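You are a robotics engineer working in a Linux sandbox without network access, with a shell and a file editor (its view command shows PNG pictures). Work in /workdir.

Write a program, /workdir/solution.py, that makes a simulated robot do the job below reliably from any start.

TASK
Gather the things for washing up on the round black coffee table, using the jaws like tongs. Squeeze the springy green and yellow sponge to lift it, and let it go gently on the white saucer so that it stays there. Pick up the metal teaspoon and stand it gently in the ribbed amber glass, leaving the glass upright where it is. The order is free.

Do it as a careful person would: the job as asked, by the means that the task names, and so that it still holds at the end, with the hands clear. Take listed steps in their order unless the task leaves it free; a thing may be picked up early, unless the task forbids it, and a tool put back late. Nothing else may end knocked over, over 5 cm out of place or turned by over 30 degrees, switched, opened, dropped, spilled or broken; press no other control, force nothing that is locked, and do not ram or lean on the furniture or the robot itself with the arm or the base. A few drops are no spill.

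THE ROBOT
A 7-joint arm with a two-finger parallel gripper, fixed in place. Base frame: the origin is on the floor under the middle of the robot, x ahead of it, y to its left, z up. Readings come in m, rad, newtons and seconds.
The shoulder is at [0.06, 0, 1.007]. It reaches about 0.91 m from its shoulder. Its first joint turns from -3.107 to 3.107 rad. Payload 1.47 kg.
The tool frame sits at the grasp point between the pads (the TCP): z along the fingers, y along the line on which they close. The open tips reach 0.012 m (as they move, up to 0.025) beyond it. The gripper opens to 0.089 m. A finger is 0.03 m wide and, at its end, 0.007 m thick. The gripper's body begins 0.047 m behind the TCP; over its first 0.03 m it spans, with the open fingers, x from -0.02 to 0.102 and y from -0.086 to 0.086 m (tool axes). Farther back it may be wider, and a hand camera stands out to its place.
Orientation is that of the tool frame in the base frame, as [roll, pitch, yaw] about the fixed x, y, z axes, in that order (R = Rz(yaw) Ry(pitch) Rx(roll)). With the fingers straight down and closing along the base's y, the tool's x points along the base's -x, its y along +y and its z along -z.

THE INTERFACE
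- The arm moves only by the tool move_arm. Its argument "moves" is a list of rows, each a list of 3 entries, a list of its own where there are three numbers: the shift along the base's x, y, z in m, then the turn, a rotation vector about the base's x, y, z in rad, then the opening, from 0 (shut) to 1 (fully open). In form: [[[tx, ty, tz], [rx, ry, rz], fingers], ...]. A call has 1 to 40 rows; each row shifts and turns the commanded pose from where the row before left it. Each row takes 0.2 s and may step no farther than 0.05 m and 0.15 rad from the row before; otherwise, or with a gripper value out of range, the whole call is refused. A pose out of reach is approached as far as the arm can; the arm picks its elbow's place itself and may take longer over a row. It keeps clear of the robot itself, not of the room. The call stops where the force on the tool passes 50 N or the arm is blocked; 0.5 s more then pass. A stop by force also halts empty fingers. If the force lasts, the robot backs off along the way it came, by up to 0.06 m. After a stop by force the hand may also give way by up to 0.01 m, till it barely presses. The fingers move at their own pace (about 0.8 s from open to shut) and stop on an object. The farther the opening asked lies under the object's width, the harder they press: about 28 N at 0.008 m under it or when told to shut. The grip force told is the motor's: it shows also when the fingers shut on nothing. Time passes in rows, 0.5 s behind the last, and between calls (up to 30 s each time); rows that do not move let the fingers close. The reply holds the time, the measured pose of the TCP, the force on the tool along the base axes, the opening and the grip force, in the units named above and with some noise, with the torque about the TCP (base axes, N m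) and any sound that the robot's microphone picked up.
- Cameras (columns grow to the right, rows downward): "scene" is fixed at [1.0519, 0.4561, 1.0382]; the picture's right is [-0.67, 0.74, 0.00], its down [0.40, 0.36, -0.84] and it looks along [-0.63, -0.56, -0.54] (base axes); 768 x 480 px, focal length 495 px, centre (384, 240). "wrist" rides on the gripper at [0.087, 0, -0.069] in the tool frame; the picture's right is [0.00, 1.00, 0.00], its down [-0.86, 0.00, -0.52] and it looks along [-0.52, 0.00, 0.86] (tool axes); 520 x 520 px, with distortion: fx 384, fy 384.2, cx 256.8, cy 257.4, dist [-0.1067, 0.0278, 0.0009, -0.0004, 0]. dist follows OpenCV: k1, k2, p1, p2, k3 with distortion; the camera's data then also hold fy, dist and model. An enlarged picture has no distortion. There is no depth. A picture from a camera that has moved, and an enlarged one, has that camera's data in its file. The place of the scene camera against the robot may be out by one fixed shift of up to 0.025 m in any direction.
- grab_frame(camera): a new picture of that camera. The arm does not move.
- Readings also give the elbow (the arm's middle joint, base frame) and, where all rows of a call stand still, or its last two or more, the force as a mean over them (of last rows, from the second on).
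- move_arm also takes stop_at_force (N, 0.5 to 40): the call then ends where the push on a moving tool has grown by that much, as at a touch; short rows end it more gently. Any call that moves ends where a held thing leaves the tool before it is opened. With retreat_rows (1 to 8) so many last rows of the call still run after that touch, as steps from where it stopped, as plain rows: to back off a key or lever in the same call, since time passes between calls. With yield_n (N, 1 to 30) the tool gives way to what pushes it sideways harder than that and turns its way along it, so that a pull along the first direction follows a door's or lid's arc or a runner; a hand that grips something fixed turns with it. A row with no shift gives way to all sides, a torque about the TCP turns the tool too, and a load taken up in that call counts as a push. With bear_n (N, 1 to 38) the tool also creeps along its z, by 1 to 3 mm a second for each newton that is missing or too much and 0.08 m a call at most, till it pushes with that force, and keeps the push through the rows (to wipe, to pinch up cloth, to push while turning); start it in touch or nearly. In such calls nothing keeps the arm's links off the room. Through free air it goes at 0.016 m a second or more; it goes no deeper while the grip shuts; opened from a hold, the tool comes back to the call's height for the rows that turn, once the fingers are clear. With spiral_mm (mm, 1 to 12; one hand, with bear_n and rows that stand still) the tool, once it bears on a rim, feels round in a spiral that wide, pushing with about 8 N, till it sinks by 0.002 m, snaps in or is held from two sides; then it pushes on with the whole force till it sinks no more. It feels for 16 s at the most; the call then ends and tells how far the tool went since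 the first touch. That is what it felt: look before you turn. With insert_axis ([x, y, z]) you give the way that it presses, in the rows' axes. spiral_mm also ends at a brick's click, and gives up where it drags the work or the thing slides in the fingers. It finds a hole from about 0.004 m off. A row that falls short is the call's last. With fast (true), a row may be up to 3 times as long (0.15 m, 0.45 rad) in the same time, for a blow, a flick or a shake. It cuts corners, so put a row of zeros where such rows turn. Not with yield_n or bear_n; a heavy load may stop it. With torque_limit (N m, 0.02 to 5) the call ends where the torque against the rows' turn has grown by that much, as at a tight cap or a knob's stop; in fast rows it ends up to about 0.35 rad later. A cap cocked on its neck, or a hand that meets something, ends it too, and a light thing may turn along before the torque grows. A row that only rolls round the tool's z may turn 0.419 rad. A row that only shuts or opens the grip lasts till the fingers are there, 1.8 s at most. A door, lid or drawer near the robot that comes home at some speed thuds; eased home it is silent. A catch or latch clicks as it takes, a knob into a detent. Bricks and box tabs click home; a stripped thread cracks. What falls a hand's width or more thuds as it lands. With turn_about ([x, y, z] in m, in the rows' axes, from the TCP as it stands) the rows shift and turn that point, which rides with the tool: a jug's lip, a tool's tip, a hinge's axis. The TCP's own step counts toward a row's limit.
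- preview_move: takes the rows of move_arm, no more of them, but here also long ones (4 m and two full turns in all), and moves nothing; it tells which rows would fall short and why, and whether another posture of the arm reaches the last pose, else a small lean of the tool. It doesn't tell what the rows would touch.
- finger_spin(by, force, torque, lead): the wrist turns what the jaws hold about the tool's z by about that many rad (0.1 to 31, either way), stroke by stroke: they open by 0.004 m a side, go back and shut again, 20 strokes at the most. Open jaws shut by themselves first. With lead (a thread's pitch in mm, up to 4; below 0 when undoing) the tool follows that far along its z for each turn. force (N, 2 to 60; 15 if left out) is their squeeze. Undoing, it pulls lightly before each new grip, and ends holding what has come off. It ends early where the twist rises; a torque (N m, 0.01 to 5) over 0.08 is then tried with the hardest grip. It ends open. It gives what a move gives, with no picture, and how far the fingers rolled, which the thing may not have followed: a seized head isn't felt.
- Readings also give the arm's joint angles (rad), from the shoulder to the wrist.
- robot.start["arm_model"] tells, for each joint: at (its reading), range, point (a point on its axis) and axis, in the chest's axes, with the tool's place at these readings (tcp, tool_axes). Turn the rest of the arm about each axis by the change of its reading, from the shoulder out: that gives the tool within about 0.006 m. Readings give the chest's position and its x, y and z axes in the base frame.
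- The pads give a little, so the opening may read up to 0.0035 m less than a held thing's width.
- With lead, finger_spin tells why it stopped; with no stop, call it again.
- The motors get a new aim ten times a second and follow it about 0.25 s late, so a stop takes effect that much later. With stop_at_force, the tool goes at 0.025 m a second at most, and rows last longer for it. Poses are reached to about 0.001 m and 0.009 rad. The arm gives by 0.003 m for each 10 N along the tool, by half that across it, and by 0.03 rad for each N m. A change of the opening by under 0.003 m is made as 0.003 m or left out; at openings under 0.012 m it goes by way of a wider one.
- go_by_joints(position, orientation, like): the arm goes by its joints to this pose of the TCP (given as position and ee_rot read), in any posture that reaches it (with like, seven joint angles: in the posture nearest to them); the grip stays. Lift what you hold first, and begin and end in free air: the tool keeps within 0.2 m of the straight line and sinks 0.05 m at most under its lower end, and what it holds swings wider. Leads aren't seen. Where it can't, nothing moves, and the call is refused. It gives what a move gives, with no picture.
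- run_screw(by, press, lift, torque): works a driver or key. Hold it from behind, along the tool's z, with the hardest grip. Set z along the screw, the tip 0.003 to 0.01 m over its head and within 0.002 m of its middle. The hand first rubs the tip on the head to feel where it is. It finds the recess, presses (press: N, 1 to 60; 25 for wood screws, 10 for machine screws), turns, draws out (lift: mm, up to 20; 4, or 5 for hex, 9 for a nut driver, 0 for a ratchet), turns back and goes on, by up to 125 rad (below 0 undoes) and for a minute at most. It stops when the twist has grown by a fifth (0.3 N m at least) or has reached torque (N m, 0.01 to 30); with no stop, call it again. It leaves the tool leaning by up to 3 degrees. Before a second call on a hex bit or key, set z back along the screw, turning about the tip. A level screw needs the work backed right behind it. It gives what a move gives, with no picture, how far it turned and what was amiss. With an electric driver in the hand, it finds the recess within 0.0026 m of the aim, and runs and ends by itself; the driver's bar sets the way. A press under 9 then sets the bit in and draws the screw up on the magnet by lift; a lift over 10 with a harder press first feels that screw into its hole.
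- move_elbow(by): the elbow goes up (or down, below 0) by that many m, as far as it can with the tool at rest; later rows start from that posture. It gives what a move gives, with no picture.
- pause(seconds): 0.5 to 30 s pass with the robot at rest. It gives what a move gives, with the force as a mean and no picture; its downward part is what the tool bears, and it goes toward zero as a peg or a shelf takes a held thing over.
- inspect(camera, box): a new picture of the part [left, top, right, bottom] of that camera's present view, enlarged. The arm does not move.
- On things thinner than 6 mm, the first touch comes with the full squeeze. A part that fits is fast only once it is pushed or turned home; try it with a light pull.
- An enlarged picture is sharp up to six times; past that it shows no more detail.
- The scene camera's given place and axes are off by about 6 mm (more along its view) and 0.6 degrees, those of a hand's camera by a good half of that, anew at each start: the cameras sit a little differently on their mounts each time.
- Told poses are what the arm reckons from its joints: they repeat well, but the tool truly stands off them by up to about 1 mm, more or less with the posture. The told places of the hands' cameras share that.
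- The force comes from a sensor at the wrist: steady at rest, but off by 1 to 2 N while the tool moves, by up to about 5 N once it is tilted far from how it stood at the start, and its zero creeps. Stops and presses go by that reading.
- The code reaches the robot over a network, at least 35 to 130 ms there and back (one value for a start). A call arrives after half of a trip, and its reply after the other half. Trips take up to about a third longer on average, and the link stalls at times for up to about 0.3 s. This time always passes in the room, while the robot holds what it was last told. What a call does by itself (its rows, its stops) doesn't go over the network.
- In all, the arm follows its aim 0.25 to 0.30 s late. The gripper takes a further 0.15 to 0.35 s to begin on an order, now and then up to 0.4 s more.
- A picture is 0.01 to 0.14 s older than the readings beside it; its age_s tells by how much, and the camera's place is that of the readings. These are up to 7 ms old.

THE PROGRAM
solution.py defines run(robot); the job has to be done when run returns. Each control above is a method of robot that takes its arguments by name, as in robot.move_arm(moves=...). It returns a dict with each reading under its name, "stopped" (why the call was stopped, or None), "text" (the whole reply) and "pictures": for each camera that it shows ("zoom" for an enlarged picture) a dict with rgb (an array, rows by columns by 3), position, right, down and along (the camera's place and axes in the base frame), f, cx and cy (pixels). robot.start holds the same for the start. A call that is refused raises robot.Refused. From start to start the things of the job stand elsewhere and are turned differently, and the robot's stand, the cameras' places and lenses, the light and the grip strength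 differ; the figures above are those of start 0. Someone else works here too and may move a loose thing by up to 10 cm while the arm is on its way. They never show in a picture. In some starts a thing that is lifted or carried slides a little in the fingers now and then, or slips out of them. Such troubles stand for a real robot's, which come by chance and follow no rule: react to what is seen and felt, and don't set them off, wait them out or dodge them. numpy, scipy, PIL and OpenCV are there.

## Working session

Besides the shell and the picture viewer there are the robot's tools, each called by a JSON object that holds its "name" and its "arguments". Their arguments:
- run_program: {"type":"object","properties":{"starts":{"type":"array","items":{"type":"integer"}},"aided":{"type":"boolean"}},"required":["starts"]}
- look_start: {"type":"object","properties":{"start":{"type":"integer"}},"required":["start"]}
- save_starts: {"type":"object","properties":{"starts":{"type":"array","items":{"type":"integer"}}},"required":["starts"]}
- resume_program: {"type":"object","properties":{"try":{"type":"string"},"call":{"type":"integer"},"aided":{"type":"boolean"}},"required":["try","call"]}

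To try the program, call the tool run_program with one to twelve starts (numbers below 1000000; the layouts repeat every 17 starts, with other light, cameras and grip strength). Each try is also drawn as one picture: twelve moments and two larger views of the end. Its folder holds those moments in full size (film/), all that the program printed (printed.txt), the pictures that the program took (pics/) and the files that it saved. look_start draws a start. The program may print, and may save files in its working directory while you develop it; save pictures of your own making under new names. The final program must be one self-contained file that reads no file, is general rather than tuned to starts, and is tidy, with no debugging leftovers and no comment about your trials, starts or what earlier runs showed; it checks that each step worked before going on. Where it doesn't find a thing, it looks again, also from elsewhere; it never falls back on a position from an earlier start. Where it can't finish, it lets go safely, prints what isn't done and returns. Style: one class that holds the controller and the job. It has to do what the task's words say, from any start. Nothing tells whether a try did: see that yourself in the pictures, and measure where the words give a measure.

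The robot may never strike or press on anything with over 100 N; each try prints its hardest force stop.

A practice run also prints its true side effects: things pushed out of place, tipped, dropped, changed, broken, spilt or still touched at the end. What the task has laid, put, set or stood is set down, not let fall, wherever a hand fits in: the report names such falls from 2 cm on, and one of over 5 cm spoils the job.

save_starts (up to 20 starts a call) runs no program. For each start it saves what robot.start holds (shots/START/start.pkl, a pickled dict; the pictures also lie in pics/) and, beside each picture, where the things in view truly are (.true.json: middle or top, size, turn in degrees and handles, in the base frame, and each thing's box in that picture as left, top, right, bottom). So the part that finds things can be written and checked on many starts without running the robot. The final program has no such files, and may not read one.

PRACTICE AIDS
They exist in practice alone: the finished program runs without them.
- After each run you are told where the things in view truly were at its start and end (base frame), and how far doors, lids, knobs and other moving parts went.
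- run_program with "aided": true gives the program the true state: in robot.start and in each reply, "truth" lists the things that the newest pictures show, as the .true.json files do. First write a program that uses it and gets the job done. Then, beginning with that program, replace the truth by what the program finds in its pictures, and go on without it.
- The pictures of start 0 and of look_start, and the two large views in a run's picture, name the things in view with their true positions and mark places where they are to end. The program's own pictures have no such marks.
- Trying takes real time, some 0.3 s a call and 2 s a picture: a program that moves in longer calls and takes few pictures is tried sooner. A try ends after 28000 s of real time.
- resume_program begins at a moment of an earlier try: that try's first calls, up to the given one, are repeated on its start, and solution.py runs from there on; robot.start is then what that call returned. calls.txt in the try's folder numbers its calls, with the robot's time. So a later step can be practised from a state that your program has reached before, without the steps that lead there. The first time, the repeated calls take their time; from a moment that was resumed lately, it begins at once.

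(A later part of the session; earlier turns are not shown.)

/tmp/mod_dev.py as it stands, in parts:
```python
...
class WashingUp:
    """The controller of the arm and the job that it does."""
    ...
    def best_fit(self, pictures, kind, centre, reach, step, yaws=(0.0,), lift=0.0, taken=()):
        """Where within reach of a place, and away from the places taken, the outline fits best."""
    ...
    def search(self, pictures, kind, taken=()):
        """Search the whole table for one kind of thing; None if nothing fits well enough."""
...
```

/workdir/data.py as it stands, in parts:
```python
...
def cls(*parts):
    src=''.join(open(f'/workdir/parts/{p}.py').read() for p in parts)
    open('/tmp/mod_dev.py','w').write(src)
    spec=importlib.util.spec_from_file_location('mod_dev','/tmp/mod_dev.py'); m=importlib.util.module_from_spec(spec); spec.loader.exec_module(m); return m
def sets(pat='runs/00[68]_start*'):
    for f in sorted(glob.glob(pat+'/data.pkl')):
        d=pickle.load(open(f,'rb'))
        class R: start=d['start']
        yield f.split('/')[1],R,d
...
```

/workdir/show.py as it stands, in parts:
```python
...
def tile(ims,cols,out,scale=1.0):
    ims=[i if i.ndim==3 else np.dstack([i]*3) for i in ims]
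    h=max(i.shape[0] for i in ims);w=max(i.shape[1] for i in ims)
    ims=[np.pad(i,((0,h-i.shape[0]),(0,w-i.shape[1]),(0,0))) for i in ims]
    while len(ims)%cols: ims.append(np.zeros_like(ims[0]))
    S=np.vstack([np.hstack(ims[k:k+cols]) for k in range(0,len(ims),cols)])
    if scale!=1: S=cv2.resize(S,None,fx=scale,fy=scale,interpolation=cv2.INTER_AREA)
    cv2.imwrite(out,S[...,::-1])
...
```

```bash
cd /workdir && cat parts/40_plan.py parts/50_job.py
```

```text
    # ---------------------------------------------------------------- planning

    @staticmethod
    def tightness(room, least, plenty):
        """A cost that is 0 with plenty of room, 1 at the least allowed and endless below that."""
        return np.where(room < least, np.inf, np.clip((plenty - room) / (plenty - least), 0, 1) ** 2)

    def aimed(self, angles, tool_points, targets):
        """Poses with these angles that bring each point of the tool onto its target."""
        poses = np.hstack([np.zeros((len(angles), 3)), angles])
        offsets = (self.axes_of(poses) @ np.asarray(tool_points)[..., None])[..., 0]
        poses[:, :3] = targets - offsets
        return poses

    @staticmethod
    def across(yaw, pitch, roll):
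        """Angles of a hand that leans along and round a lying thing and still shuts square across it."""
        return Rotation.from_euler("ZXY", np.c_[yaw, roll, -pitch]).as_euler("ZYX") * [1, -1, 1]

    def to_tool(self, pose, points):
        return (points - pose[:3]) @ self.axes_of(pose)

    def sponge_grasps(self):
        """Grasps across the sponge's width, leaning where reach or room asks for it."""
        sponge = self.things["sponge"]
        flip, pitch, roll, shift, raised = np.array(list(itertools.product(
            (0, np.pi), np.radians([0, 8, -8, 16, -16, 24, -24, 32, -32, 40, -40]),
            np.radians([0, 6, -6, 12, -12]), (0, 0.012, -0.012), (0, 0.009) if sponge["lift"] else (0,)))).T
        sunk = raised + FINGER_HALF_WIDTH * np.abs(np.sin(pitch)) + 0.036 * np.abs(np.sin(roll))
        tips = np.c_[sponge["xy"] + shift[:, None] * self.heading(sponge["yaw"]),
                     sponge["top"] - SPONGE_HEIGHT + 0.005 + sunk]
        poses = self.aimed(self.across(sponge["yaw"] + flip, pitch, roll),
                           [0, 0, self.reach_of_tips(SPONGE_SQUEEZE)], tips)
        poses[:, :2] += 0.008 * self.axes_of(poses)[:, :2, 2]
        return poses, 1.5 * pitch ** 2 + 4 * np.abs(roll) + 25 * np.abs(shift)

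    def sponge_points(self):
        """The middle of the sponge's underside, then its corners."""
        sponge = self.things["sponge"]
        signs = np.array([(0, 0, -1), *itertools.product((-1, 1), (-1, 1), (-1, 0))])
        local = signs * [SPONGE_LENGTH / 2, SPONGE_WIDTH / 2, SPONGE_HEIGHT]
        return Rotation.from_euler("z", sponge["yaw"]).apply(local) + [*sponge["xy"], sponge["top"]]

    def sponge_placings(self, grasp, load):
        """Poses that rest the held sponge level in the middle of the saucer."""
        yaws = grasp[3] + np.radians(np.arange(-180, 180, 15))
        angles = np.c_[yaws, np.tile(grasp[4:], (len(yaws), 1))]
        poses = self.aimed(angles, load[0], np.r_[self.things["saucer"]["xy"], TABLE_Z + SAUCER_SEAT])
        room = self.hand_clearance(poses, SPONGE_RELEASE, without=("sponge", "saucer"))
        return poses, 2 * self.tightness(room, 0.006, 0.03)

    def spoon_points(self, places=None):
        """The spoon's middle line from the bowl's tip to the handle's end, where it lies or at (x, y, yaw)."""
        if places is None:
            places = np.r_[self.things["spoon"]["xy"], self.things["spoon"]["yaw"]]
        along = np.linspace(SPOON_LENGTH, 0, 15)
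        xy = places[..., None, :2] + (along - SPOON_LENGTH / 2)[:, None] * self.heading(places[..., None, 2])
        height = TABLE_Z + np.interp(along, SPOON_SHAPE[:, 0], SPOON_SHAPE[:, 2])
        return np.concatenate([xy, np.broadcast_to(height[:, None], xy.shape[:-1] + (1,))], -1)

    def leaning_grasp(self, xy, yaw, pitch, from_end):
        """Poses whose low finger corners touch the table beside the handle, with the bowl under the camera."""
        yaw, pitch, from_end = np.broadcast_arrays(yaw, pitch, from_end)
        corner = np.c_[xy + (from_end - SPOON_LENGTH / 2)[:, None] * self.heading(yaw), np.full(len(yaw), TABLE_Z)]
        return self.aimed(np.c_[yaw, pitch, np.zeros(len(yaw))],
                          [-FINGER_HALF_WIDTH, 0, self.reach_of_tips(SPOON_APPROACH)], corner)

    def standing_grasps(self):
        """Grasps that leave enough of the spoon free to reach the glass's floor."""
        spoon = self.things["spoon"]
        pitch = SPOON_PITCH + np.radians([0, 5, -5, -10])
        return self.leaning_grasp(spoon["xy"], spoon["yaw"], pitch, SPOON_HOLD), 8 * (pitch - SPOON_PITCH) ** 2

    def standing_placings(self, grasp, load):
        """Poses that stand the held spoon on the glass's floor, leaning toward the rim."""
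        glass = self.things["amber glass"]
        chord = load[0] - load[-1]
        lean, aside, short = np.array(list(itertools.product(
            np.radians([11, 14, 17, 20]), (0.002, 0.005, 0.008), (0, 0.004, 0.008, 0.013)))).T
        pitch = lean - np.arctan2(chord[0], chord[2])
        shapes = self.aimed(np.c_[0 * pitch, pitch, 0 * pitch], load[0],
                            np.c_[aside, 0 * aside, TABLE_Z + GLASS_FLOOR + short])
        hand = self.to_world(shapes, self.hand_points(SPOON_RELEASE))
        beside = np.abs(np.linalg.norm(hand[..., :2], axis=2) - GLASS_RADIUS) - GLASS_WALL / 2
        from_wall = np.hypot(np.maximum(beside, 0), np.maximum(hand[..., 2] - glass["top"], 0)).min(1)
        cost = 1.5 * self.tightness(from_wall, 0.005, 0.013) + 150 * short + 4 * (lean - np.radians(19)) ** 2
        shape = shapes[np.argmin(cost)]
        yaws = np.radians(np.arange(0, 360, 10))
        poses = np.tile(shape, (len(yaws), 1))
        poses[:, :2] = glass["xy"] + shape[0] * self.heading(yaws) + shape[1] * self.heading(yaws + np.pi / 2)
        poses[:, 3] = yaws
        room = self.hand_clearance(poses, SPOON_RELEASE, without=("spoon", "amber glass"))
        return poses, cost.min() + 2 * self.tightness(room, 0.008, 0.04)

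    def shifting_grasps(self):
        """Grasps at the raised neck of the spoon, from either side and at many leans."""
        spoon = self.things["spoon"]
        flip, from_end, pitch, roll = np.array(list(itertools.product(
            (0, np.pi), (0.052, 0.063, 0.074), np.radians(np.arange(-50, 51, 10)),
            np.radians([0, 6, -6, 12, -12])))).T
        poses = self.aimed(self.across(spoon["yaw"] + flip, pitch, roll), [0, 0, self.reach_of_tips(SPOON_APPROACH)],
                           np.c_[spoon["xy"] + (from_end - SPOON_LENGTH / 2)[:, None] * self.heading(spoon["yaw"]),
                                 np.zeros(len(flip))])
        poses[:, 2] += TABLE_Z - self.to_world(poses, self.hand_points(SPOON_APPROACH))[..., 2].min(1)
        low_corner = from_end - FINGER_HALF_WIDTH * np.sign(pitch) * np.cos(flip)
        handle = np.interp(np.where(pitch == 0, from_end, low_corner), SPOON_SHAPE[:, 0], SPOON_SHAPE[:, 2])
        overlap = handle - 0.023 * np.abs(np.sin(roll))
        return poses, self.tightness(overlap, 0.003, 0.009) + pitch ** 2 + 10 * np.abs(roll) + 0.1 * flip

    def free_spots(self):
        """Places (x, y, yaw) on the table where the spoon can well be taken for standing, and their costs."""
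        steps = np.arange(-0.18, 0.181, 0.02)
        spots = np.array(list(itertools.product(steps, steps, np.radians(np.arange(0, 360, 15)))))
        spots[:, :2] += self.table
        lines = self.spoon_points(spots)
        inside = TABLE_RADIUS - np.linalg.norm(lines[..., :2] - self.table, axis=2).max(1)
        cost = (self.tightness(inside, 0.03, 0.11)
                + self.tightness(self.distance_to_things(lines, without=("spoon",)), 0.022, 0.045)
                + 2 * np.linalg.norm(spots[:, :2] - self.things["spoon"]["xy"], axis=1))
        spots, cost = spots[np.isfinite(cost)], cost[np.isfinite(cost)]
        grasps = self.leaning_grasp(spots[:, :2], spots[:, 2], SPOON_PITCH, SPOON_HOLD)
        points = self.hand_points(SPOON_APPROACH)[::3]
        cost += 2 * self.tightness(self.distance_to_things(self.to_world(grasps, points), ("spoon",)), 0.018, 0.045)
        spots, cost, grasps = (part[np.isfinite(cost)] for part in (spots, cost, grasps))
        if len(spots):
            cost += self.tightness(self.postures(grasps)[1].max(1), 0.25, 0.6)
        best = np.argsort(cost)[:120]
        return spots[best], cost[best]

    def shifting_placings(self, grasp, load):
        """Poses that lay the held spoon down at the free spots."""
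        self.spots = self.spots or self.free_spots()
        places, cost = self.spots
        line = self.to_world(grasp, load)
        yaws = grasp[3] + places[:, 2] - np.arctan2(*(line[0] - line[-1])[1::-1])
        poses = self.aimed(np.c_[yaws, np.tile(grasp[4:], (len(yaws), 1))], load[len(load) // 2],
                           self.spoon_points(places)[:, len(load) // 2])
        room = self.hand_clearance(poses, SPOON_APPROACH, without=("spoon",))
        return poses, cost + 2 * self.tightness(room, 0.008, 0.03)

    def plan_carry(self, name, start, joints, load, placings, heights):
        """The cheapest route that the arm can follow, and its cost.

        Its poses are: lifted, over the goal with the hand as upright as the load allows, ready to go
        down, and at the goal.
        """
        poses, cost = placings
        good = np.argsort(cost)[:60]
        good = good[np.isfinite(cost[good])]
        if not len(good):
            return None, np.inf
        poses, cost = np.tile(poses[good], (2, 1)), np.tile(cost[good], 2)
        turn = self.wrap(poses[:, 3] - start[3])
        turn[len(good):] -= 2 * np.pi * np.where(turn[len(good):] < 0, -1, 1)
        poses[:, 3] = start[3] + turn
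        starts = np.tile(start, (len(poses), 1))
        over = poses.copy()
        over[:, 4] = np.median([starts[:, 4], poses[:, 4], np.zeros(len(poses))], axis=0)
        routes = np.concatenate([np.stack([starts, self.at_height(starts, z), self.at_height(over, z),
                                           self.at_height(poses, min(heights)), poses], 1) for z in heights])
        _, slack = self.follow(routes, np.tile(joints, (len(routes), 1)))
        cost = (np.tile(cost + 0.12 * np.abs(turn), len(heights)) + self.tightness(slack, 0.08, 0.45)
                + 4 * (routes[:, 1, 2] - min(heights)))
        carried = np.vstack([self.hand_points(SPONGE_SQUEEZE if name == "sponge" else 0.01)[::2], load])
        for best in np.argsort(cost)[:np.isfinite(cost).sum()]:
            across = routes[best, 1] + np.linspace(0, 1, 20)[:, None] * (routes[best, 2] - routes[best, 1])
            if self.distance_to_things(self.to_world(across, carried), without=(name,)).min() > 0.015:
                return routes[best, 1:], cost[best]
        return None, np.inf

    def points_of(self, name):
        return self.sponge_points() if name == "sponge" else self.spoon_points()

    def plan_grasp(self, name, grasps, opening, least_room, placings, heights):
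        """The best grasp from which the thing can also be put down, with the arm's posture; or None."""
        poses, cost = grasps
        points = self.points_of(name)
        cost = cost + 2 * self.tightness(self.hand_clearance(poses, opening, without=(name,)), least_room, 0.03)
        joints, slack = self.postures(poses)
        cost = cost[:, None] + self.tightness(slack, 0.08, 0.45) + 0.15 * np.abs(joints[..., 2])
        best, least = None, np.inf
        for tried, flat in enumerate(np.argsort(cost, axis=None)):
            index, variant = np.unravel_index(flat, cost.shape)
            if cost[index, variant] >= least or tried >= (6 if best else 60):
                break
            grasp, posture = poses[index], joints[index, variant]
            load = self.to_tool(grasp, points)
            _, rest = self.plan_carry(name, grasp, posture, load, placings(grasp, load), heights)
            if cost[index, variant] + rest < least:
                best, least = (grasp, posture), cost[index, variant] + rest
        return best


    # ---------------------------------------------------------------- looking round

    def views(self):
        """Pictures of the table from one side after another, past whatever the hand holds."""
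        centre = np.r_[self.table, TABLE_Z + 0.035]
        raised = 0.35 if self.held and self.held["name"] == "sponge" else 0.08
        for slant, sides in ((0.3, (150, 30, -90, -150, -30, 90)), (0.15, (120, 0, -120)), (0.45, (-160, -60, 60))):
            for side in np.radians(sides):
                pose = self.view_pose(centre, self.bearing(centre) + side, slant, 0.49, raised)
                if self.postures(pose)[1].max() > 0.08:
                    yield self.look_from(pose)

    def close_views(self, point, slant, distance, count):
        """Pictures of a point from sides that the arm can reach and that lie well apart."""
        yaws = self.pose()[3] + np.radians([0, 135, -135, 90, -90, 180, 45, -45])
        poses = np.array([self.view_pose(point, yaw, slant, distance) for yaw in yaws])
        for pose in poses[self.postures(poses)[1].max(1) > 0.1][:count]:
            yield self.look_from(pose)

    def wide_views(self):
        """Pictures in which to seek the table: the scene camera's, then the hand's round the robot."""
        yield self.photograph("scene")
        for bearing in np.radians([0, 45, 90, -45, -90]):
            point = np.r_[self.shoulder[:2] + 0.58 * self.heading(bearing), TABLE_Z]
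            yield self.look_from(self.view_pose(point, bearing + np.pi, 0.15, 0.62))

    def find_table(self):
        """Find the round table with the saucer on it, and tune the hand camera; gives the pictures taken."""
        step = 0.005
        for picture in self.wide_views():
            rim, saucer = (self.fit_map([picture], kind, self.shoulder[:2], 0.85, step)[0][0]
                           for kind in ("table", "saucer"))
            score = rim + ndimage.maximum_filter(saucer, round(1.5 * TABLE_RADIUS / step))
            cell = np.unravel_index(np.argmax(score), score.shape)
            if rim[cell] < 0.45:
                continue
            self.table = self.shoulder[:2] + step * (np.array(cell[::-1]) - len(rim) // 2)
            pictures = list(itertools.islice(self.views(), 6))
            table = pictures and self.best_fit(pictures, "table", self.table, 0.08, 0.004)
            if table and table["fit"] > LEAST_FIT["table"]:
                self.table = table["xy"]
                marks = list(filter(None, (self.search(pictures, kind) for kind in ("saucer", "sponge")))) or [table]
                close = self.close_views(np.r_[marks[0]["xy"], TABLE_Z + SAUCER_HEIGHT], 0.3, 0.28, 3)
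                self.calibrate([*pictures, *close], marks)
                return pictures
            self.table = None
        raise Trouble("the table is not to be seen")

    def survey(self):
        """Find the things from three sides at least, and from more while one is missing."""
        pictures = self.find_table() if self.table is None else []
        away = {self.held["name"]} if self.held else set()
        loose = {"sponge", "spoon"} - away - (self.placed & {"spoon"})
        views = self.views()
        for first in (True, False, False, False):
            if not (first and pictures):
                pictures += itertools.islice(views, 3)
            if not pictures:
                raise Trouble("no view of the table is within reach")
            found = self.find_things(pictures[-6:], loose)
            if found.keys() >= loose | {"saucer", "amber glass", "smoked glass", "clear glass", "paper cup"}:
                break
        self.things = {**{name: self.things[name] for name in away}, **found}
        self.spots = None
        if "spoon" in self.placed and "amber glass" in found:
            found["amber glass"]["radius"] += 0.008
            found["amber glass"]["top"] += 0.025

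    def unmoved(self, picture, target):
        """Whether a close picture bears the survey out. What a second survey confirms is not doubted again."""
        for name, thing in self.things.items():
            confirmed = np.linalg.norm(self.doubted.get(name, np.inf) - thing["xy"]) < 0.004
            in_hand = self.held and name == self.held["name"]
            if not (confirmed or in_hand) and self.has_moved(picture, thing, closely=name == target):
                print(f"The {name} does not show where it was.")
                self.doubted[name] = thing["xy"]
                return False
        return True

    def sponge_rests(self):
        return ({"sponge", "saucer"} <= self.things.keys()
                and np.linalg.norm(self.things["sponge"]["xy"] - self.things["saucer"]["xy"]) < 0.025)

    def spoon_stands(self):
        """Look down into the amber glass for the handle that leans on its rim."""
        if "amber glass" not in self.things:
            return False
        rim = np.r_[self.things["amber glass"]["xy"], TABLE_Z + GLASS_HEIGHT]
        for picture in self.close_views(rim, 0.0, 0.25, 3):
            glass = self.best_fit([picture], "ribbed glass", rim[:2], 0.02, 0.0007)
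            handle = self.best_fit([picture], "standing handle", glass["xy"], 0.005, 0.0005,
                                   np.radians(np.arange(0, 360, 2)))
            if all(seen["fit"] > LEAST_FIT[seen["kind"]] for seen in (glass, handle)):
                return True
        return False

    # ---------------------------------------------------------------- handling

    def squeezes(self):
        """Whether there is anything between the pads."""
        return self.reading["gripper_force"] > 1.5 and self.reading["width"] > 0.001

    def grips(self, name):
        """Whether the pads hold the thing across its width."""
        least, most = (0.035, 0.066) if name == "sponge" else (0.004, 0.012)
        return self.squeezes() and least < self.reading["width"] < most

    def take(self, name, grasp, posture, opening):
        """Come down on a thing, watching it on the way, grip it and lift it a little."""
        self.set_fingers(opening)
        self.travel(self.at_height(grasp, HOVER_Z), posture)
        for height in (0.035, 0.004):
            if not self.unmoved(self.photograph(), name):
                raise Trouble(f"the way to the {name} has to be planned anew")
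            self.go(self.at_height(grasp, grasp[2] + height), pace=0.5, stop_at_force=4)
        touched = self.feel_down(grasp, 0.0 if name == "sponge" else 0.004, 2.5)
        if touched:
            self.nudge([0, 0, 0.0005])
        self.set_fingers(*((SPONGE_SQUEEZE, 4) if name == "sponge" else (0.0,)))
        grasp = self.pose()
        self.held = dict(name=name, grasp=grasp, posture=self.joints(), opening=opening,
                         load=self.to_tool(grasp, self.points_of(name)))
        if self.grips(name):
            self.go(self.at_height(grasp, grasp[2] + 0.025), pace=0.3)
        if not self.grips(name):
            raise Trouble(f"the fingers have no good hold of the {name}")

    def carry(self, goal, placings, heights):
        """Bring the held thing to just over its goal, following a goal or a load that has moved."""
        held = self.held
        for _ in range(5):
            route, _ = self.plan_carry(held["name"], self.pose(), self.joints(), held["load"],
                                       placings(held["grasp"], held["load"]), heights)
            if route is None:
                break
            lifted, over, ready, placing = route
            self.go(lifted, over, pace=0.6)
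            picture = self.photograph()
            in_place = self.unmoved(picture, goal)
            if in_place and self.offset_from(ready) > 0.008:
                self.go(ready, pace=0.5)
                picture = self.photograph()
                in_place = self.unmoved(picture, goal)
            if not self.grips(held["name"]):
                raise Trouble(f"the {held['name']} has slipped")
            if not in_place:
                self.rise(SPOON_CARRY_Z)
                self.survey()
                self.require(goal)
                self.travel(self.at_height(held["grasp"], SPOON_CARRY_Z), held["posture"])
                continue
            if goal == "amber glass":
                load = self.held_spoon(picture)
                if np.linalg.norm(load[0] - held["load"][0]) > 0.012:
                    held["load"] = load
                    continue
            return placing
        raise Trouble(f"there is no safe way to bring the {held['name']} to its place")

    def set_down(self, placing):
        """Lower the held thing until it is felt to rest."""
        near = self.at_height(placing, placing[2] + 0.02)
        if self.pose()[2] > near[2] + 0.02:
            self.go(near, pace=0.5, stop_at_force=3)
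        self.feel_down(placing, 0.008, 1.5)
        if not self.grips(self.held["name"]):
            raise Trouble(f"the {self.held['name']} has slipped")

    def release(self, opening):
        """Open the fingers slowly and draw them straight up."""
        self.held = None
        self.set_fingers(opening, 3)
        self.rise(min(self.pose()[2] + 0.04, HOVER_Z), pace=0.3)
        self.rise(HOVER_Z)

    def let_go(self):
        """After trouble: put a thing that is still held back where it was, and get clear of the table."""
        held = self.held
        if held:
            self.reading = self.robot.pause(seconds=0.5)
            grasp = held["grasp"]
            if self.squeezes():
                if self.offset_from(self.at_height(grasp, self.pose()[2])) > 0.008:
                    self.rise(SPOON_CARRY_Z)
                    self.travel(self.at_height(grasp, SPOON_CARRY_Z), held["posture"])
                self.move(self.at_height(grasp, grasp[2] - 0.002), pace=0.3, stop_at_force=3)
            self.release(SPONGE_RELEASE if held["name"] == "sponge" else SPOON_RELEASE)
        self.rise(HOVER_Z)
        self.set_fingers(FULL_OPENING)

    def require(self, *names):
        for name in names:
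            if name and name not in self.things:
                raise Trouble(f"the {name} is not to be seen")

    def transfer(self, name, grasps, opening, least_room, goal, placings, heights):
        """Take a thing and set it down at its goal; False if no such move can be planned."""
        plan = self.plan_grasp(name, grasps, opening, least_room, placings, heights)
        if plan is None:
            return False
        self.take(name, *plan, opening)
        placing = self.carry(goal, placings, heights)
        self.set_down(placing)
        self.release(SPONGE_RELEASE if name == "sponge" else SPOON_RELEASE)
        return True

    # ---------------------------------------------------------------- the job

    def lay_sponge(self):
        self.require("sponge", "saucer")
        if not any(self.transfer("sponge", self.sponge_grasps(), opening, 0.003, "saucer",
                                 self.sponge_placings, LOW_CARRY_ZS) for opening in SPONGE_APPROACHES):
            raise Trouble("there is no room to take the sponge")
        self.placed.add("sponge")

    def stand_spoon(self):
        """Stand the spoon in the glass, or first lay it where the hand has room to take it for that."""
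        self.require("spoon", "amber glass")
        if self.transfer("spoon", self.standing_grasps(), SPOON_APPROACH, 0.012, "amber glass",
                         self.standing_placings, [SPOON_CARRY_Z]):
            self.placed.add("spoon")
        elif not self.transfer("spoon", self.shifting_grasps(), SPOON_APPROACH, 0.003, None,
                               self.shifting_placings, LOW_CARRY_ZS):
            raise Trouble("there is no room to take the spoon")

    def take_stock(self):
        """Look the table over, and strike what was put in its place but is not seen there."""
        self.survey()
        if "sponge" in self.placed and not self.sponge_rests():
            self.placed.remove("sponge")
        if "spoon" in self.placed and not self.spoon_stands():
            self.placed.remove("spoon")
            self.survey()

    def work(self):
        steps = {"sponge": self.lay_sponge, "spoon": self.stand_spoon}
        failures = dict.fromkeys(steps, 0)
        for rounds_left in range(ROUNDS, -1, -1):
            name = None
            try:
                self.let_go()
                self.take_stock()
                open_steps = [name for name in steps if name not in self.placed and failures[name] < MOST_FAILURES]
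                if not open_steps or not rounds_left:
                    break
                name = min(open_steps, key=failures.get)
                steps[name]()
            except (Trouble, self.robot.Refused) as trouble:
                print(f"Trouble: {trouble}.")
                if name:
                    failures[name] += 1
        for name in steps:
            print(f"The {name} is in its place." if name in self.placed else f"Not done: {UNDONE[name]}.")


def run(robot):
    WashingUp(robot).work()
```

```bash
cd /workdir && cat parts/x_spy.py ed.py data.py stats.py show.py; ls runs shots | head -50
```

```text
# ---- development harness
LOG=[]
class Spy:
    def __init__(self,robot):
        self.r=robot; self.start=robot.start; self.Refused=robot.Refused; self.T={t['name']:t for t in robot.start.get('truth',[])}; self.n=0; self.last=robot.start
    def __getattr__(self,k):
        def f(**a):
            r=getattr(self.r,k)(**a); self.n+=1
            for t in r.get('truth',[]):
                o=self.T.get(t['name'])
                if o and np.linalg.norm(np.subtract(o['centre'],t['centre']))>0.004 and (self.last['gripper_force']<1 and r.get('gripper_force',0)<1 or t['name'] not in ('sponge','teaspoon')):
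                    print('!! MOVED',t['name'],o['centre'],'->',t['centre'],'call',self.n,k,'tcp',self.last['position'],'->',r.get('position'))
                self.T[t['name']]=t
            if 'position' in r:
                self.last=r
                LOG.append(f"  {self.n} {k} t {r['t']} p {r['position']} F {r['wrist_force']} w {r['width']} gf {r['gripper_force']} {str(r['stopped'] or '')[:70]}")
            if r['stopped'] and 'as much as' not in r['stopped']: print('!! STOP',self.n,r['stopped'][:60])
            if 'sound' in r['text'].lower() or 'thud' in r['text']: print('!! SOUND',self.n,[l for l in r['text'].split('\n') if 'sound' in l.lower() or 'thud' in l])
            return r
        return f

def run(robot):
    import pickle,traceback
    np.set_printoptions(suppress=True,precision=4,linewidth=200)
    w=WashingUp(Spy(robot)); pics=[]
    def wrap(name,after):
        f=getattr(w,name)
        def g(*a,**k):
            r=f(*a,**k); after(r,*a,**k); return r
        setattr(w,name,g)
    def photo(r,*a,**k):
        pics.append(dict(r,truth=dict(w.robot.T),call=w.robot.n,held=w.held and dict(w.held),things={k:dict(v) for k,v in w.things.items()},mount=w.mount,table=w.table)); LOG.append(f'picture {len(pics)-1}')
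    wrap('photograph',photo)
    wrap('find_things',lambda r,p,l:LOG.append(f'found in {len(p)}: '+'; '.join(f"{k} {v['xy']} {np.degrees(v['yaw']):.0f} {v['fit']:.2f}" for k,v in r.items())))
    wrap('plan_grasp',lambda r,n,g,o,l,p,h:LOG.append(f"plan {n} {p.__name__} {r and (r[0][:3],np.degrees(r[0][3:]).round())}"))
    wrap('held_spoon',lambda r,p:LOG.append(f"held tip shift {1000*(r[0]-w.held['load'][0])}"))
    wrap('carry',lambda r,*a:LOG.append(f"placing {r[:3]} {np.degrees(r[3:]).round()}"))
    wrap('set_down',lambda r,p:LOG.append(f"touch dz {w.pose()[2]-p[2]:.4f}"))
    wrap('calibrate',lambda r,*a:LOG.append(f"mount {1000*w.mount} table {w.table}"))
    def fit(r,p,kind,c,reach,step,*a,**k):
        if len(p)==1 and (reach in (0.008,) and r['shown']>0.3 or kind=='standing handle'): LOG.append(f"    check {kind} {reach} off {(1000*(r['xy']-c)).round(1)} fit {r['fit']:.2f} shown {r['shown']:.2f}")
    wrap('best_fit',fit)
    try: w.work()
    except Exception: print(traceback.format_exc()[-700:])
    pickle.dump(dict(log=pics,start={k:v for k,v in robot.start.items() if k!='pictures'}),open('data.pkl','wb'))
    open('log.txt','w').write('\n'.join(LOG)+'\n')
H,A,C,S,P,J,X=('/workdir/parts/%s.py'%n for n in('00_head','10_arm','20_camera','30_see','40_plan','50_job','x_spy'))
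def sub(path,old,new,count=1):
    s=open(path).read(); assert old in s,(path,old); open(path,'w').write(s.replace(old,new,count))
import pickle,glob,numpy as np,importlib.util,sys
from scipy.spatial.transform import Rotation
def cls(*parts):
    src=''.join(open(f'/workdir/parts/{p}.py').read() for p in parts)
    open('/tmp/mod_dev.py','w').write(src)
    spec=importlib.util.spec_from_file_location('mod_dev','/tmp/mod_dev.py'); m=importlib.util.module_from_spec(spec); spec.loader.exec_module(m); return m
def sets(pat='runs/00[68]_start*'):
    for f in sorted(glob.glob(pat+'/data.pkl')):
        d=pickle.load(open(f,'rb'))
        class R: start=d['start']
        yield f.split('/')[1],R,d
def tagged(d,tag,hand=True): return [p for p in d['log'] if p['tag']==tag and p['on_hand']==hand]
import sys,re,pickle,glob,numpy as np
np.set_printoptions(suppress=True,precision=1,linewidth=200)
N={'spoon':'teaspoon','saucer':'saucer','sponge':'sponge'}
for f in sorted(glob.glob(sys.argv[1])):
    d=pickle.load(open(f+'/data.pkl','rb')); L=open(f+'/log.txt').read()
    p=next(p for p in d['log'] if p['things'])
    e={k:1000*(v['xy']-p['truth'][N.get(k,'used '+k)]['centre'][:2]) for k,v in p['things'].items()} if p['truth'] else {}
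    offs=[np.hypot(*map(float,m[1].split())) for m in re.findall(r'check (sponge|spoon|saucer|ribbed glass) 0.008 off \[(.*?)\] fit (0\.[5-9])',L)]
    print(f[5:],'mount',p['mount']*1000,' '.join(f'{k[:3]} {np.linalg.norm(v):.1f}' for k,v in e.items()),f'| close off med {np.median(offs):.1f} max {max(offs):.1f}','| spoon fits',re.findall(r'spoon \[.*?\] \S+ (\S+?);',L),'dz',re.findall(r'touch dz (\S+)',L),'handle',re.findall(r'standing handle.*fit (\S+)',L))
import pickle,sys,numpy as np,cv2
def tile(ims,cols,out,scale=1.0):
    ims=[i if i.ndim==3 else np.dstack([i]*3) for i in ims]
    h=max(i.shape[0] for i in ims);w=max(i.shape[1] for i in ims)
    ims=[np.pad(i,((0,h-i.shape[0]),(0,w-i.shape[1]),(0,0))) for i in ims]
    while len(ims)%cols: ims.append(np.zeros_like(ims[0]))
    S=np.vstack([np.hstack(ims[k:k+cols]) for k in range(0,len(ims),cols)])
    if scale!=1: S=cv2.resize(S,None,fx=scale,fy=scale,interpolation=cv2.INTER_AREA)
    cv2.imwrite(out,S[...,::-1])
if __name__=='__main__':
    d=pickle.load(open(sys.argv[1]+'/data.pkl','rb'))
    tile([p['rgb'] for k in ('survey','spoon','used amber glass','used smoked glass','sponge') for p in d[k] if p],4,'/tmp/a.png',0.75)
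runs:
002_start0
003_start0
004_start0
004_start1
004_start2
005_start5
006_start0
006_start1
007_start4
008_start10
008_start11
008_start14
008_start15
008_start18
008_start3
008_start6
008_start7
009_start11
009_start14
010_start101
010_start102
010_start103
010_start104
010_start105
010_start106
010_start107
010_start108
010_start109
010_start110
010_start111
010_start112

shots:
0
1
10
11
12
13
14
15
16
2
3
4
5
6
7
8
```

```bash
cd /workdir && python3 stats.py 'runs/010*'; head -60 runs/010_start104/log.txt | cut -c1-260
```

```text
010_start101 mount [ 2.9 -0.4  1.   5.7 -0.4 -0.8] sau 1.0 spo 0.4 spo 1.2 cle 2.6 pap 2.5 amb 1.3 smo 1.5 | close off med 1.0 max 5.6 | spoon fits ['0.63', '0.64', '0.63', '0.66'] dz ['0.0002', '0.0001', '-0.0063'] handle ['0.58']
010_start102 mount [ 1.1  1.4 -0.   0.2  0.9 -5.9] sau 0.8 spo 1.4 spo 1.2 cle 1.4 pap 3.0 amb 1.5 smo 1.4 | close off med 0.9 max 4.3 | spoon fits ['0.78', '0.77', '0.74'] dz ['0.0015', '0.0002', '-0.0047'] handle ['0.51']
010_start103 mount [ 2.8 -1.  -1.8  1.9  7.1 -6. ] sau 0.8 spo 0.9 spo 1.2 cle 1.8 pap 3.5 amb 1.3 smo 1.2 | close off med 1.7 max 5.3 | spoon fits ['0.51', '0.51', '0.62'] dz ['0.0008', '0.0003', '0.0005'] handle ['0.66']
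010_start104 mount [ 3.  -1.8 -3.7  8.7  2.5 -0.8] sau 3.8 spo 3.5 spo 4.5 cle 3.6 pap 4.7 amb 3.8 smo 4.8 | close off med 2.9 max 6.9 | spoon fits ['0.50', '0.55', '0.55'] dz ['-0.0000', '0.0005', '0.0019'] handle ['0.61']
010_start105 mount [ 1.7 -0.6  0.3  0.5  1.6 -5.2] sau 1.3 spo 0.5 spo 0.4 cle 2.8 pap 2.7 amb 2.5 smo 1.9 | close off med 1.2 max 3.4 | spoon fits ['0.67', '0.65', '0.61'] dz ['0.0011', '-0.0002', '0.0003'] handle ['0.64']
010_start106 mount [-3.6 -0.8 -3.6 -1.6  6.9  1.8] sau 0.4 spo 0.6 spo 1.4 cle 1.6 pap 3.1 amb 2.3 smo 2.6 | close off med 1.1 max 3.6 | spoon fits ['0.64', '0.65'] dz ['-0.0004', '-0.0011'] handle ['0.68']
010_start107 mount [ 4.   2.5 -5.9 -1.8  1.  -5.2] sau 0.9 spo 1.0 spo 1.2 cle 1.8 pap 1.4 amb 2.3 smo 1.1 | close off med 1.8 max 4.8 | spoon fits ['0.52', '0.52'] dz ['-0.0001', '-0.0008'] handle ['0.75']
010_start108 mount [-0.9  0.5 -7.9 -0.3 -1.   2.7] sau 1.6 spo 1.4 spo 1.6 cle 0.5 pap 2.7 amb 2.2 smo 3.0 | close off med 1.2 max 6.1 | spoon fits ['0.53', '0.59', '0.59', '0.60', '0.59', '0.60', '0.56'] dz ['0.0004', '0.0006', '-0.0049'] handle ['0.71']
010_start109 mount [-0.4 -0.3 -2.2 -5.4  7.8 -9.9] sau 1.4 spo 0.8 spo 1.8 cle 3.7 pap 3.0 amb 3.3 smo 1.5 | close off med 2.7 max 5.0 | spoon fits ['0.63', '0.63'] dz ['-0.0004', '-0.0035'] handle ['0.56']
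010_start110 mount [-1.1 -1.8 -6.9 -8.7 -4.6 -3.4] sau 1.0 spo 0.4 spo 0.8 cle 1.8 pap 2.6 amb 1.9 smo 2.2 | close off med 2.1 max 5.6 | spoon fits ['0.65', '0.66', '0.67'] dz ['0.0007', '0.0001', '-0.0007'] handle ['0.48']
010_start111 mount [ 0.5  0.8 -7.6 -7.8 -1.1  1.6] sau 1.0 spo 0.4 spo 1.1 cle 1.3 pap 1.0 amb 0.5 smo 0.6 | close off med 1.1 max 2.2 | spoon fits ['0.70', '0.75', '0.71'] dz ['-0.0003', '-0.0002', '-0.0052'] handle ['0.64']
010_start112 mount [-0.1 -0.5  5.1 12.3  0.7  6.4] sau 1.6 spo 1.3 spo 1.9 cle 2.0 pap 1.8 amb 3.1 smo 1.1 | close off med 1.4 max 3.0 | spoon fits ['0.66', '0.67', '0.75'] dz ['-0.0006', '-0.0005', '0.0019'] handle ['0.58']
  1 move_arm t 1.2 p [0.307, 0.3219, 0.8108] F [-0.1, 0.0, 0.1] w 0.0888 gf 0.0 
  2 pause t 2.3 p [0.307, 0.3219, 0.8108] F [0.0, 0.1, 0.0] w 0.0888 gf 0.0 
picture 0
  4 move_arm t 4.6 p [0.5057, 0.2326, 0.8463] F [0.3, -0.1, 0.0] w 0.0888 gf 0.0 
  5 pause t 5.6 p [0.5053, 0.2325, 0.8459] F [0.1, 0.1, 0.2] w 0.0888 gf 0.0 
picture 1
  7 move_arm t 10.2 p [0.6165, 0.2811, 0.8463] F [0.3, -0.1, 0.0] w 0.0888 gf 0.1 
  8 pause t 11.2 p [0.6161, 0.2814, 0.8461] F [-0.1, 0.0, 0.1] w 0.0888 gf 0.1 
picture 2
  10 go_by_joints t 14.8 p [0.6033, 0.1601, 0.8456] F [0.0, 0.1, 0.1] w 0.0888 gf 0.0 
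  11 move_arm t 15.7 p [0.6028, 0.1616, 0.8467] F [0.3, 0.0, 0.1] w 0.0888 gf 0.2 
  12 pause t 16.7 p [0.6028, 0.1614, 0.8465] F [0.2, 0.1, 0.0] w 0.0888 gf 0.0 
picture 3
  14 move_arm t 19.5 p [0.5331, 0.1685, 0.8458] F [0.4, 0.1, 0.1] w 0.0888 gf 0.1 
  15 pause t 20.5 p [0.5333, 0.1686, 0.8458] F [0.3, -0.1, 0.2] w 0.0888 gf 0.1 
picture 4
  17 move_arm t 25.1 p [0.6448, 0.2176, 0.8454] F [0.3, -0.1, 0.1] w 0.0888 gf 0.1 
  18 pause t 26.1 p [0.6448, 0.2174, 0.8455] F [0.3, -0.1, 0.2] w 0.0888 gf 0.1 
picture 5
  20 move_arm t 30.6 p [0.5478, 0.2889, 0.8453] F [0.1, -0.1, 0.0] w 0.0888 gf 0.1 
  21 pause t 31.7 p [0.5478, 0.289, 0.8452] F [0.0, -0.1, 0.0] w 0.0888 gf 0.0 
picture 6
  23 move_arm t 34.5 p [0.6802, 0.1436, 0.6304] F [0.0, -0.2, 0.1] w 0.0888 gf 0.0 
  24 pause t 35.6 p [0.68, 0.1435, 0.6306] F [-0.1, -0.2, 0.4] w 0.0888 gf 0.1 
picture 7
  26 move_arm t 43.5 p [0.6804, 0.128, 0.6304] F [-0.2, 0.2, 0.1] w 0.0888 gf 0.1 
  27 pause t 44.6 p [0.6802, 0.1284, 0.6303] F [0.0, 0.2, 0.1] w 0.0888 gf 0.1 
picture 8
  29 move_arm t 48.3 p [0.6911, 0.1336, 0.6304] F [-0.2, 0.0, -0.1] w 0.0888 gf 0.0 
  30 pause t 49.4 p [0.6911, 0.1335, 0.6305] F [-0.2, -0.1, -0.1] w 0.0888 gf 0.0 
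picture 9
mount [ 3.007  -1.8262 -3.7342  8.7263  2.4528 -0.8418] table [0.5571 0.2309]
found in 6: saucer [0.6875 0.1295] 0 0.61; spoon [0.5366 0.2125] 57 0.50; sponge [0.5695 0.0435] 96 0.62; clear glass [0.6941 0.2897] 0 0.49; paper cup [0.4195 0.2442] 0 0.58; amber glass [0.581  0.3714] 0 0.52; smoked glass [0.4169 0.1385] 0 0.66
plan sponge sponge_placings (array([0.5698, 0.0414, 0.4548]), array([-84.,  -8.,   0.]))
  32 move_arm t 53.7 p [0.6911, 0.1335, 0.6305] F [-0.2, -0.2, -0.1] w 0.0888 gf 0.0 
  33 move_arm t 57.1 p [0.5704, 0.0409, 0.6154] F [0.2, 0.0, 0.1] w 0.0888 gf 0.1 
  34 pause t 58.2 p [0.5695, 0.0411, 0.615] F [-0.1, 0.1, 0.0] w 0.0888 gf 0.0 
picture 10
    check sponge 0.008 off [ 2.8 -1.3] fit 0.52 shown 1.00
  36 move_arm t 63.9 p [0.5705, 0.0412, 0.4902] F [0.1, 0.1, 0.0] w 0.0888 gf 0.1 
  37 pause t 65.0 p [0.57, 0.0412, 0.4901] F [0.0, -0.1, 0.1] w 0.0888 gf 0.1 
picture 11
    check sponge 0.008 off [-5.4 -0.9] fit 0.49 shown 1.00
  39 move_arm t 67.0 p [0.5698, 0.0415, 0.4582] F [0.2, -0.3, 0.3] w 0.0888 gf 0.1 
  40 pause t 68.0 p [0.5694, 0.0415, 0.4582] F [0.1, -0.3, 0.3] w 0.0888 gf 0.0 
  41 move_arm t 69.4 p [0.5694, 0.0415, 0.4547] F [0.0, -0.1, 0.2] w 0.0888 gf 0.1 
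  42 move_arm t 72.5 p [0.5706, 0.041, 0.4561] F [0.0, 0.1, 3.6] w 0.0491 gf 6.6 
  43 move_arm t 73.7 p [0.5692, 0.0412, 0.4794] F [-0.2, -0.2, -0.1] w 0.0491 gf 5.5 
  44 move_arm t 76.0 p [0.6879, 0.1269, 0.4999] F [0.1, -0.1, 0.0] w 0.0488 gf 6.1 
  45 pause t 77.1 p [0.6882, 0.1271, 0.5004] F [0.0, -0.3, -0.1] w 0.0488 gf 5.7 
picture 12
    check saucer 0.008 off [-2.2 -3. ] fit 0.47 shown 0.66
placing [0.6879 0.1268 0.4671] [-99.  -8.   0.]
  47 pause t 78.2 p [0.6882, 0.1271, 0.5004] F [0.1, -0.4, -0.1] w 0.0488 gf 6.1 
  48 move_arm t 86.1 p [0.6888, 0.1272, 0.4671] F [-0.2, -0.3, 1.2] w 0.0491 gf 6.5 stopped in row 36: the force on the tool changed by as much as was ask
touch dz -0.0000
  49 move_arm t 88.5 p [0.6885, 0.1272, 0.4669] F [0.1, 0.0, 0.1] w 0.078 gf 0.0 
  50 move_arm t 90.0 p [0.6883, 0.1273, 0.5061] F [0.0, -0.1, -0.2] w 0.078 gf 0.0 
  51 move_arm t 91.6 p [0.6883, 0.127, 0.6152] F [-0.3, 0.5, 0.2] w 0.078 gf 0.1 
  52 move_arm t 93.2 p [0.6886, 0.127, 0.6156] F [-0.1, -0.2, 0.0] w 0.0888 gf 0.0 
```

```bash
cd /workdir && cat > v104.py <<'E'
import pickle,sys
from show import tile
d=pickle.load(open(sys.argv[1]+'/data.pkl','rb'))
tile([p['rgb'] for p in d['log'][1:10]],3,'/tmp/a.png',0.9)
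E
python3 v104.py runs/010_start104
```

```text
(no output)
```

View /tmp/a.png

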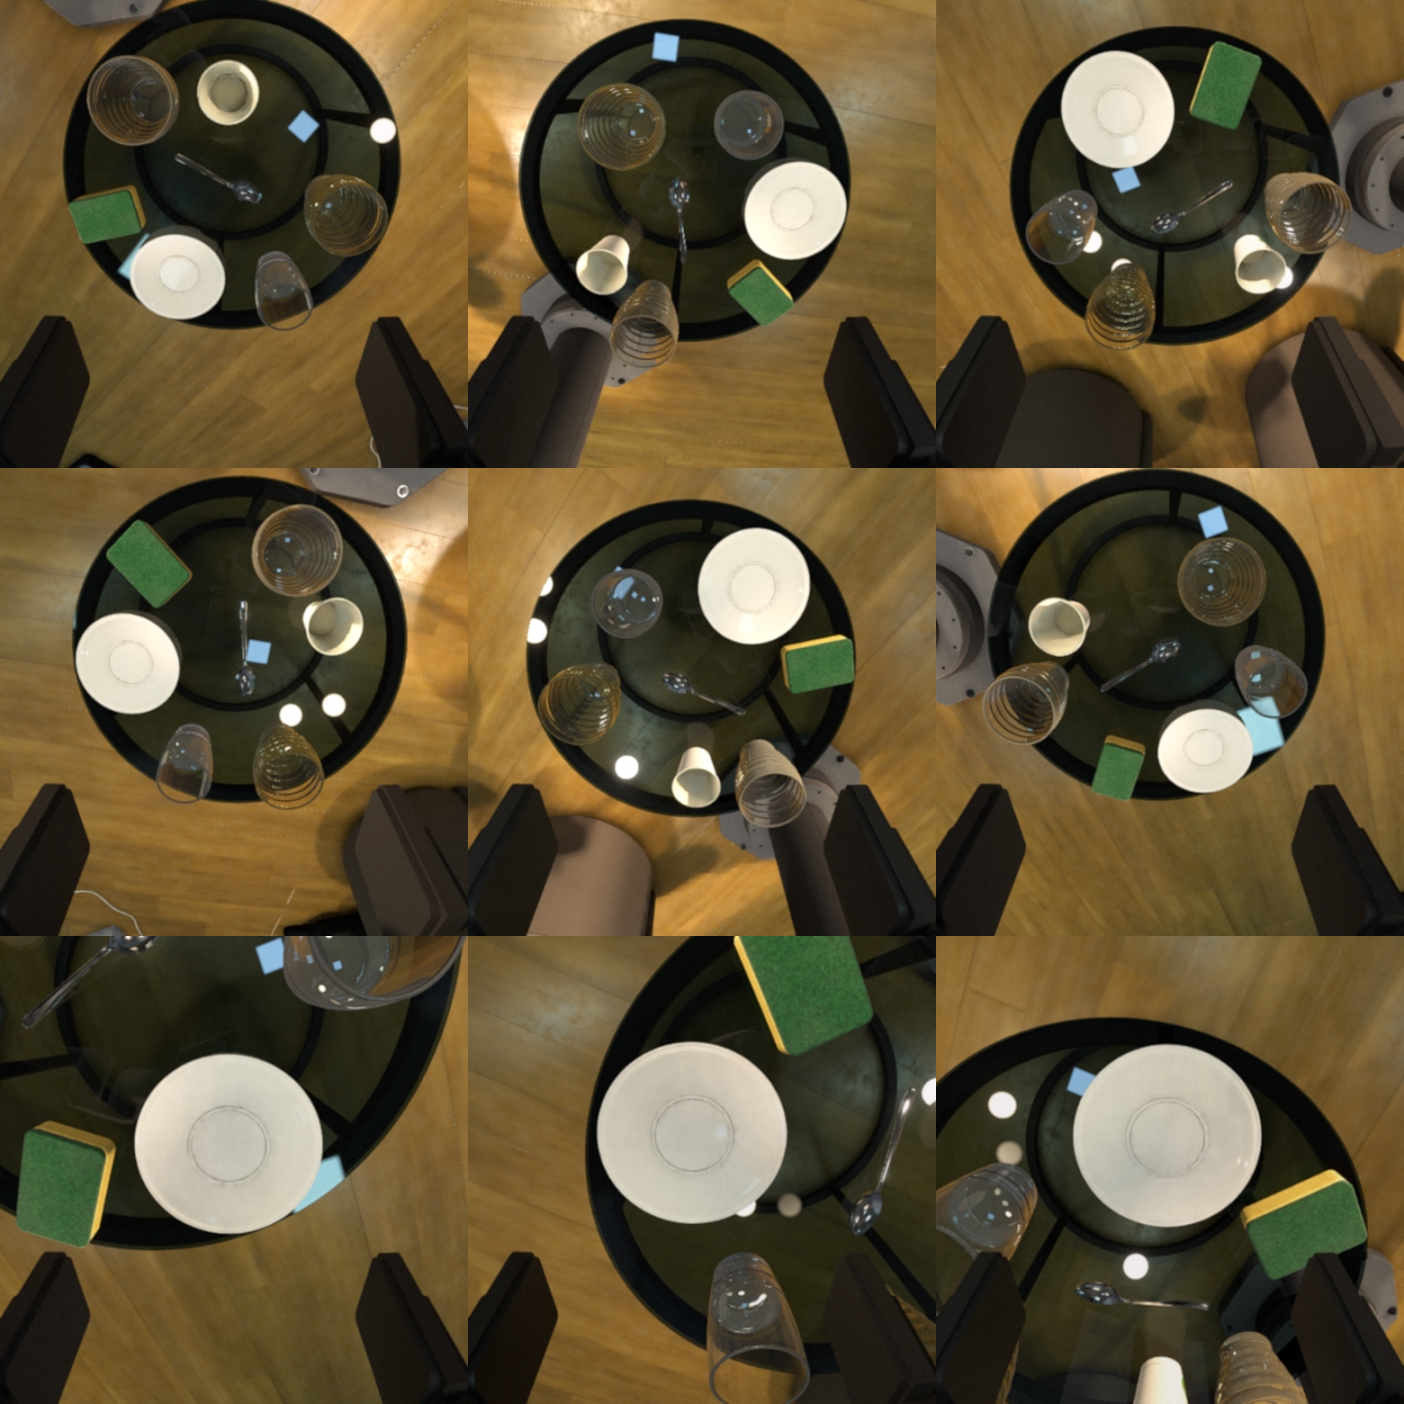

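```bash
cd /workdir && cat > cal_chk.py <<'E'
import sys,pickle,numpy as np
from data import *
from scipy import optimize
np.set_printoptions(suppress=True,precision=2,linewidth=200)
m=cls('00_head','10_arm','20_camera','30_see','40_plan','50_job')
for name,R,d in sets(sys.argv[1]):
    w=m.WashingUp(R); pics=[p for p in d['log'] if not p['things'] and p['on_hand']][:9]
    T=d['log'][-1]['truth']; T0=pics[-1]['truth']
    print(name,{k:np.round(T0[k]['centre'],4).tolist() for k in ('saucer','sponge')}, {k:pics[0][k] for k in ('f','fy','cx','cy','dist')})
    w.table=d['log'][-1]['table']
    marks=[w.search(pics[:6],k) for k in('saucer','sponge')]
    print(marks)
    for p in pics:
        s=''
        for mk,k in zip(marks,('saucer','sponge')):
            if not mk: continue
            seen=w.best_fit([p],k,mk['xy'],0.015,0.001,[mk['yaw']])
            s+=f" {k} {1000*(seen['xy']-T0[k]['centre'][:2])} fit {seen['fit']:.2f} shown {seen['shown']:.2f}"
        print(s)
    w.mount=d['log'][-1]['mount']
    print('after')
    for p in pics:
        s=''
        for mk,k in zip(marks,('saucer','sponge')):
            if not mk: continue
            seen=w.best_fit([p],k,mk['xy'],0.015,0.001,[mk['yaw']])
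            s+=f" {k} {1000*(seen['xy']-T0[k]['centre'][:2])} fit {seen['fit']:.2f} shown {seen['shown']:.2f}"
        print(s)
E
python3 cal_chk.py runs/010_start104
```

```text
010_start104 {'saucer': [0.686, 0.133, 0.435], 'sponge': [0.57, 0.048, 0.441]} {'f': 384.0, 'fy': 384.2, 'cx': 256.8, 'cy': 257.4, 'dist': array([-0.11,  0.03,  0.  , -0.  ,  0.  ])}
[{'kind': 'saucer', 'xy': array([0.68, 0.14]), 'yaw': np.float64(0.0), 'lift': 0.0, 'fit': 0.33248940110206604, 'shown': 1.0}, {'kind': 'sponge', 'xy': array([0.57, 0.04]), 'yaw': np.float64(1.6755160819145565), 'lift': 0.0, 'fit': 0.36418959498405457, 'shown': 1.0}]
 saucer [ 7.59 -6.47] fit 0.52 shown 1.00 sponge [ 5.84 -9.29] fit 0.67 shown 1.00
 saucer [-7.65 -7.06] fit 0.73 shown 1.00 sponge [-8.29 -7.14] fit 0.66 shown 1.00
 saucer [1.71 5.35] fit 0.78 shown 1.00 sponge [0.42 4.68] fit 0.64 shown 1.00
 saucer [9.35 0.14] fit 0.68 shown 1.00 sponge [ 6.53 -0.84] fit 0.68 shown 1.00
 saucer [-6.15  2.36] fit 0.80 shown 1.00 sponge [-6.32  0.75] fit 0.69 shown 1.00
 saucer [ -1.02 -10.59] fit 0.50 shown 1.00 sponge [ -0.68 -11.01] fit 0.53 shown 1.00
 saucer [-3.88 -5.94] fit 0.49 shown 1.00 sponge [-2.26 -4.28] fit 0.55 shown 0.86
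 saucer [6.28 0.07] fit 0.51 shown 1.00 sponge [2.72 3.48] fit 0.72 shown 0.70
 saucer [-2.42  2.06] fit 0.52 shown 1.00 sponge [-2.56 -3.12] fit 0.62 shown 0.77
after
 saucer [ 2.67 -2.93] fit 0.59 shown 1.00 sponge [-0.23 -4.49] fit 0.67 shown 1.00
 saucer [ 0.4  -4.15] fit 0.68 shown 1.00 sponge [-1.09 -4.12] fit 0.67 shown 1.00
 saucer [ 1.39 -2.87] fit 0.68 shown 1.00 sponge [-0.74 -0.21] fit 0.60 shown 1.00
 saucer [ 2.32 -3.08] fit 0.66 shown 1.00 sponge [-0.39 -4.33] fit 0.64 shown 1.00
 saucer [ 0.65 -2.95] fit 0.70 shown 1.00 sponge [-0.68 -4.11] fit 0.67 shown 1.00
 saucer [ 1.33 -4.14] fit 0.56 shown 1.00 sponge [ 0.49 -3.04] fit 0.56 shown 1.00
 saucer [-3.27  0.72] fit 0.44 shown 1.00 sponge [-1.53  0.83] fit 0.54 shown 0.88
 saucer [ 1.84 -3.78] fit 0.48 shown 1.00 sponge [-2.36  0.02] fit 0.68 shown 0.72
 saucer [ 1.4  -3.91] fit 0.46 shown 1.00 sponge [ 0.1  -9.15] fit 0.62 shown 0.78
```

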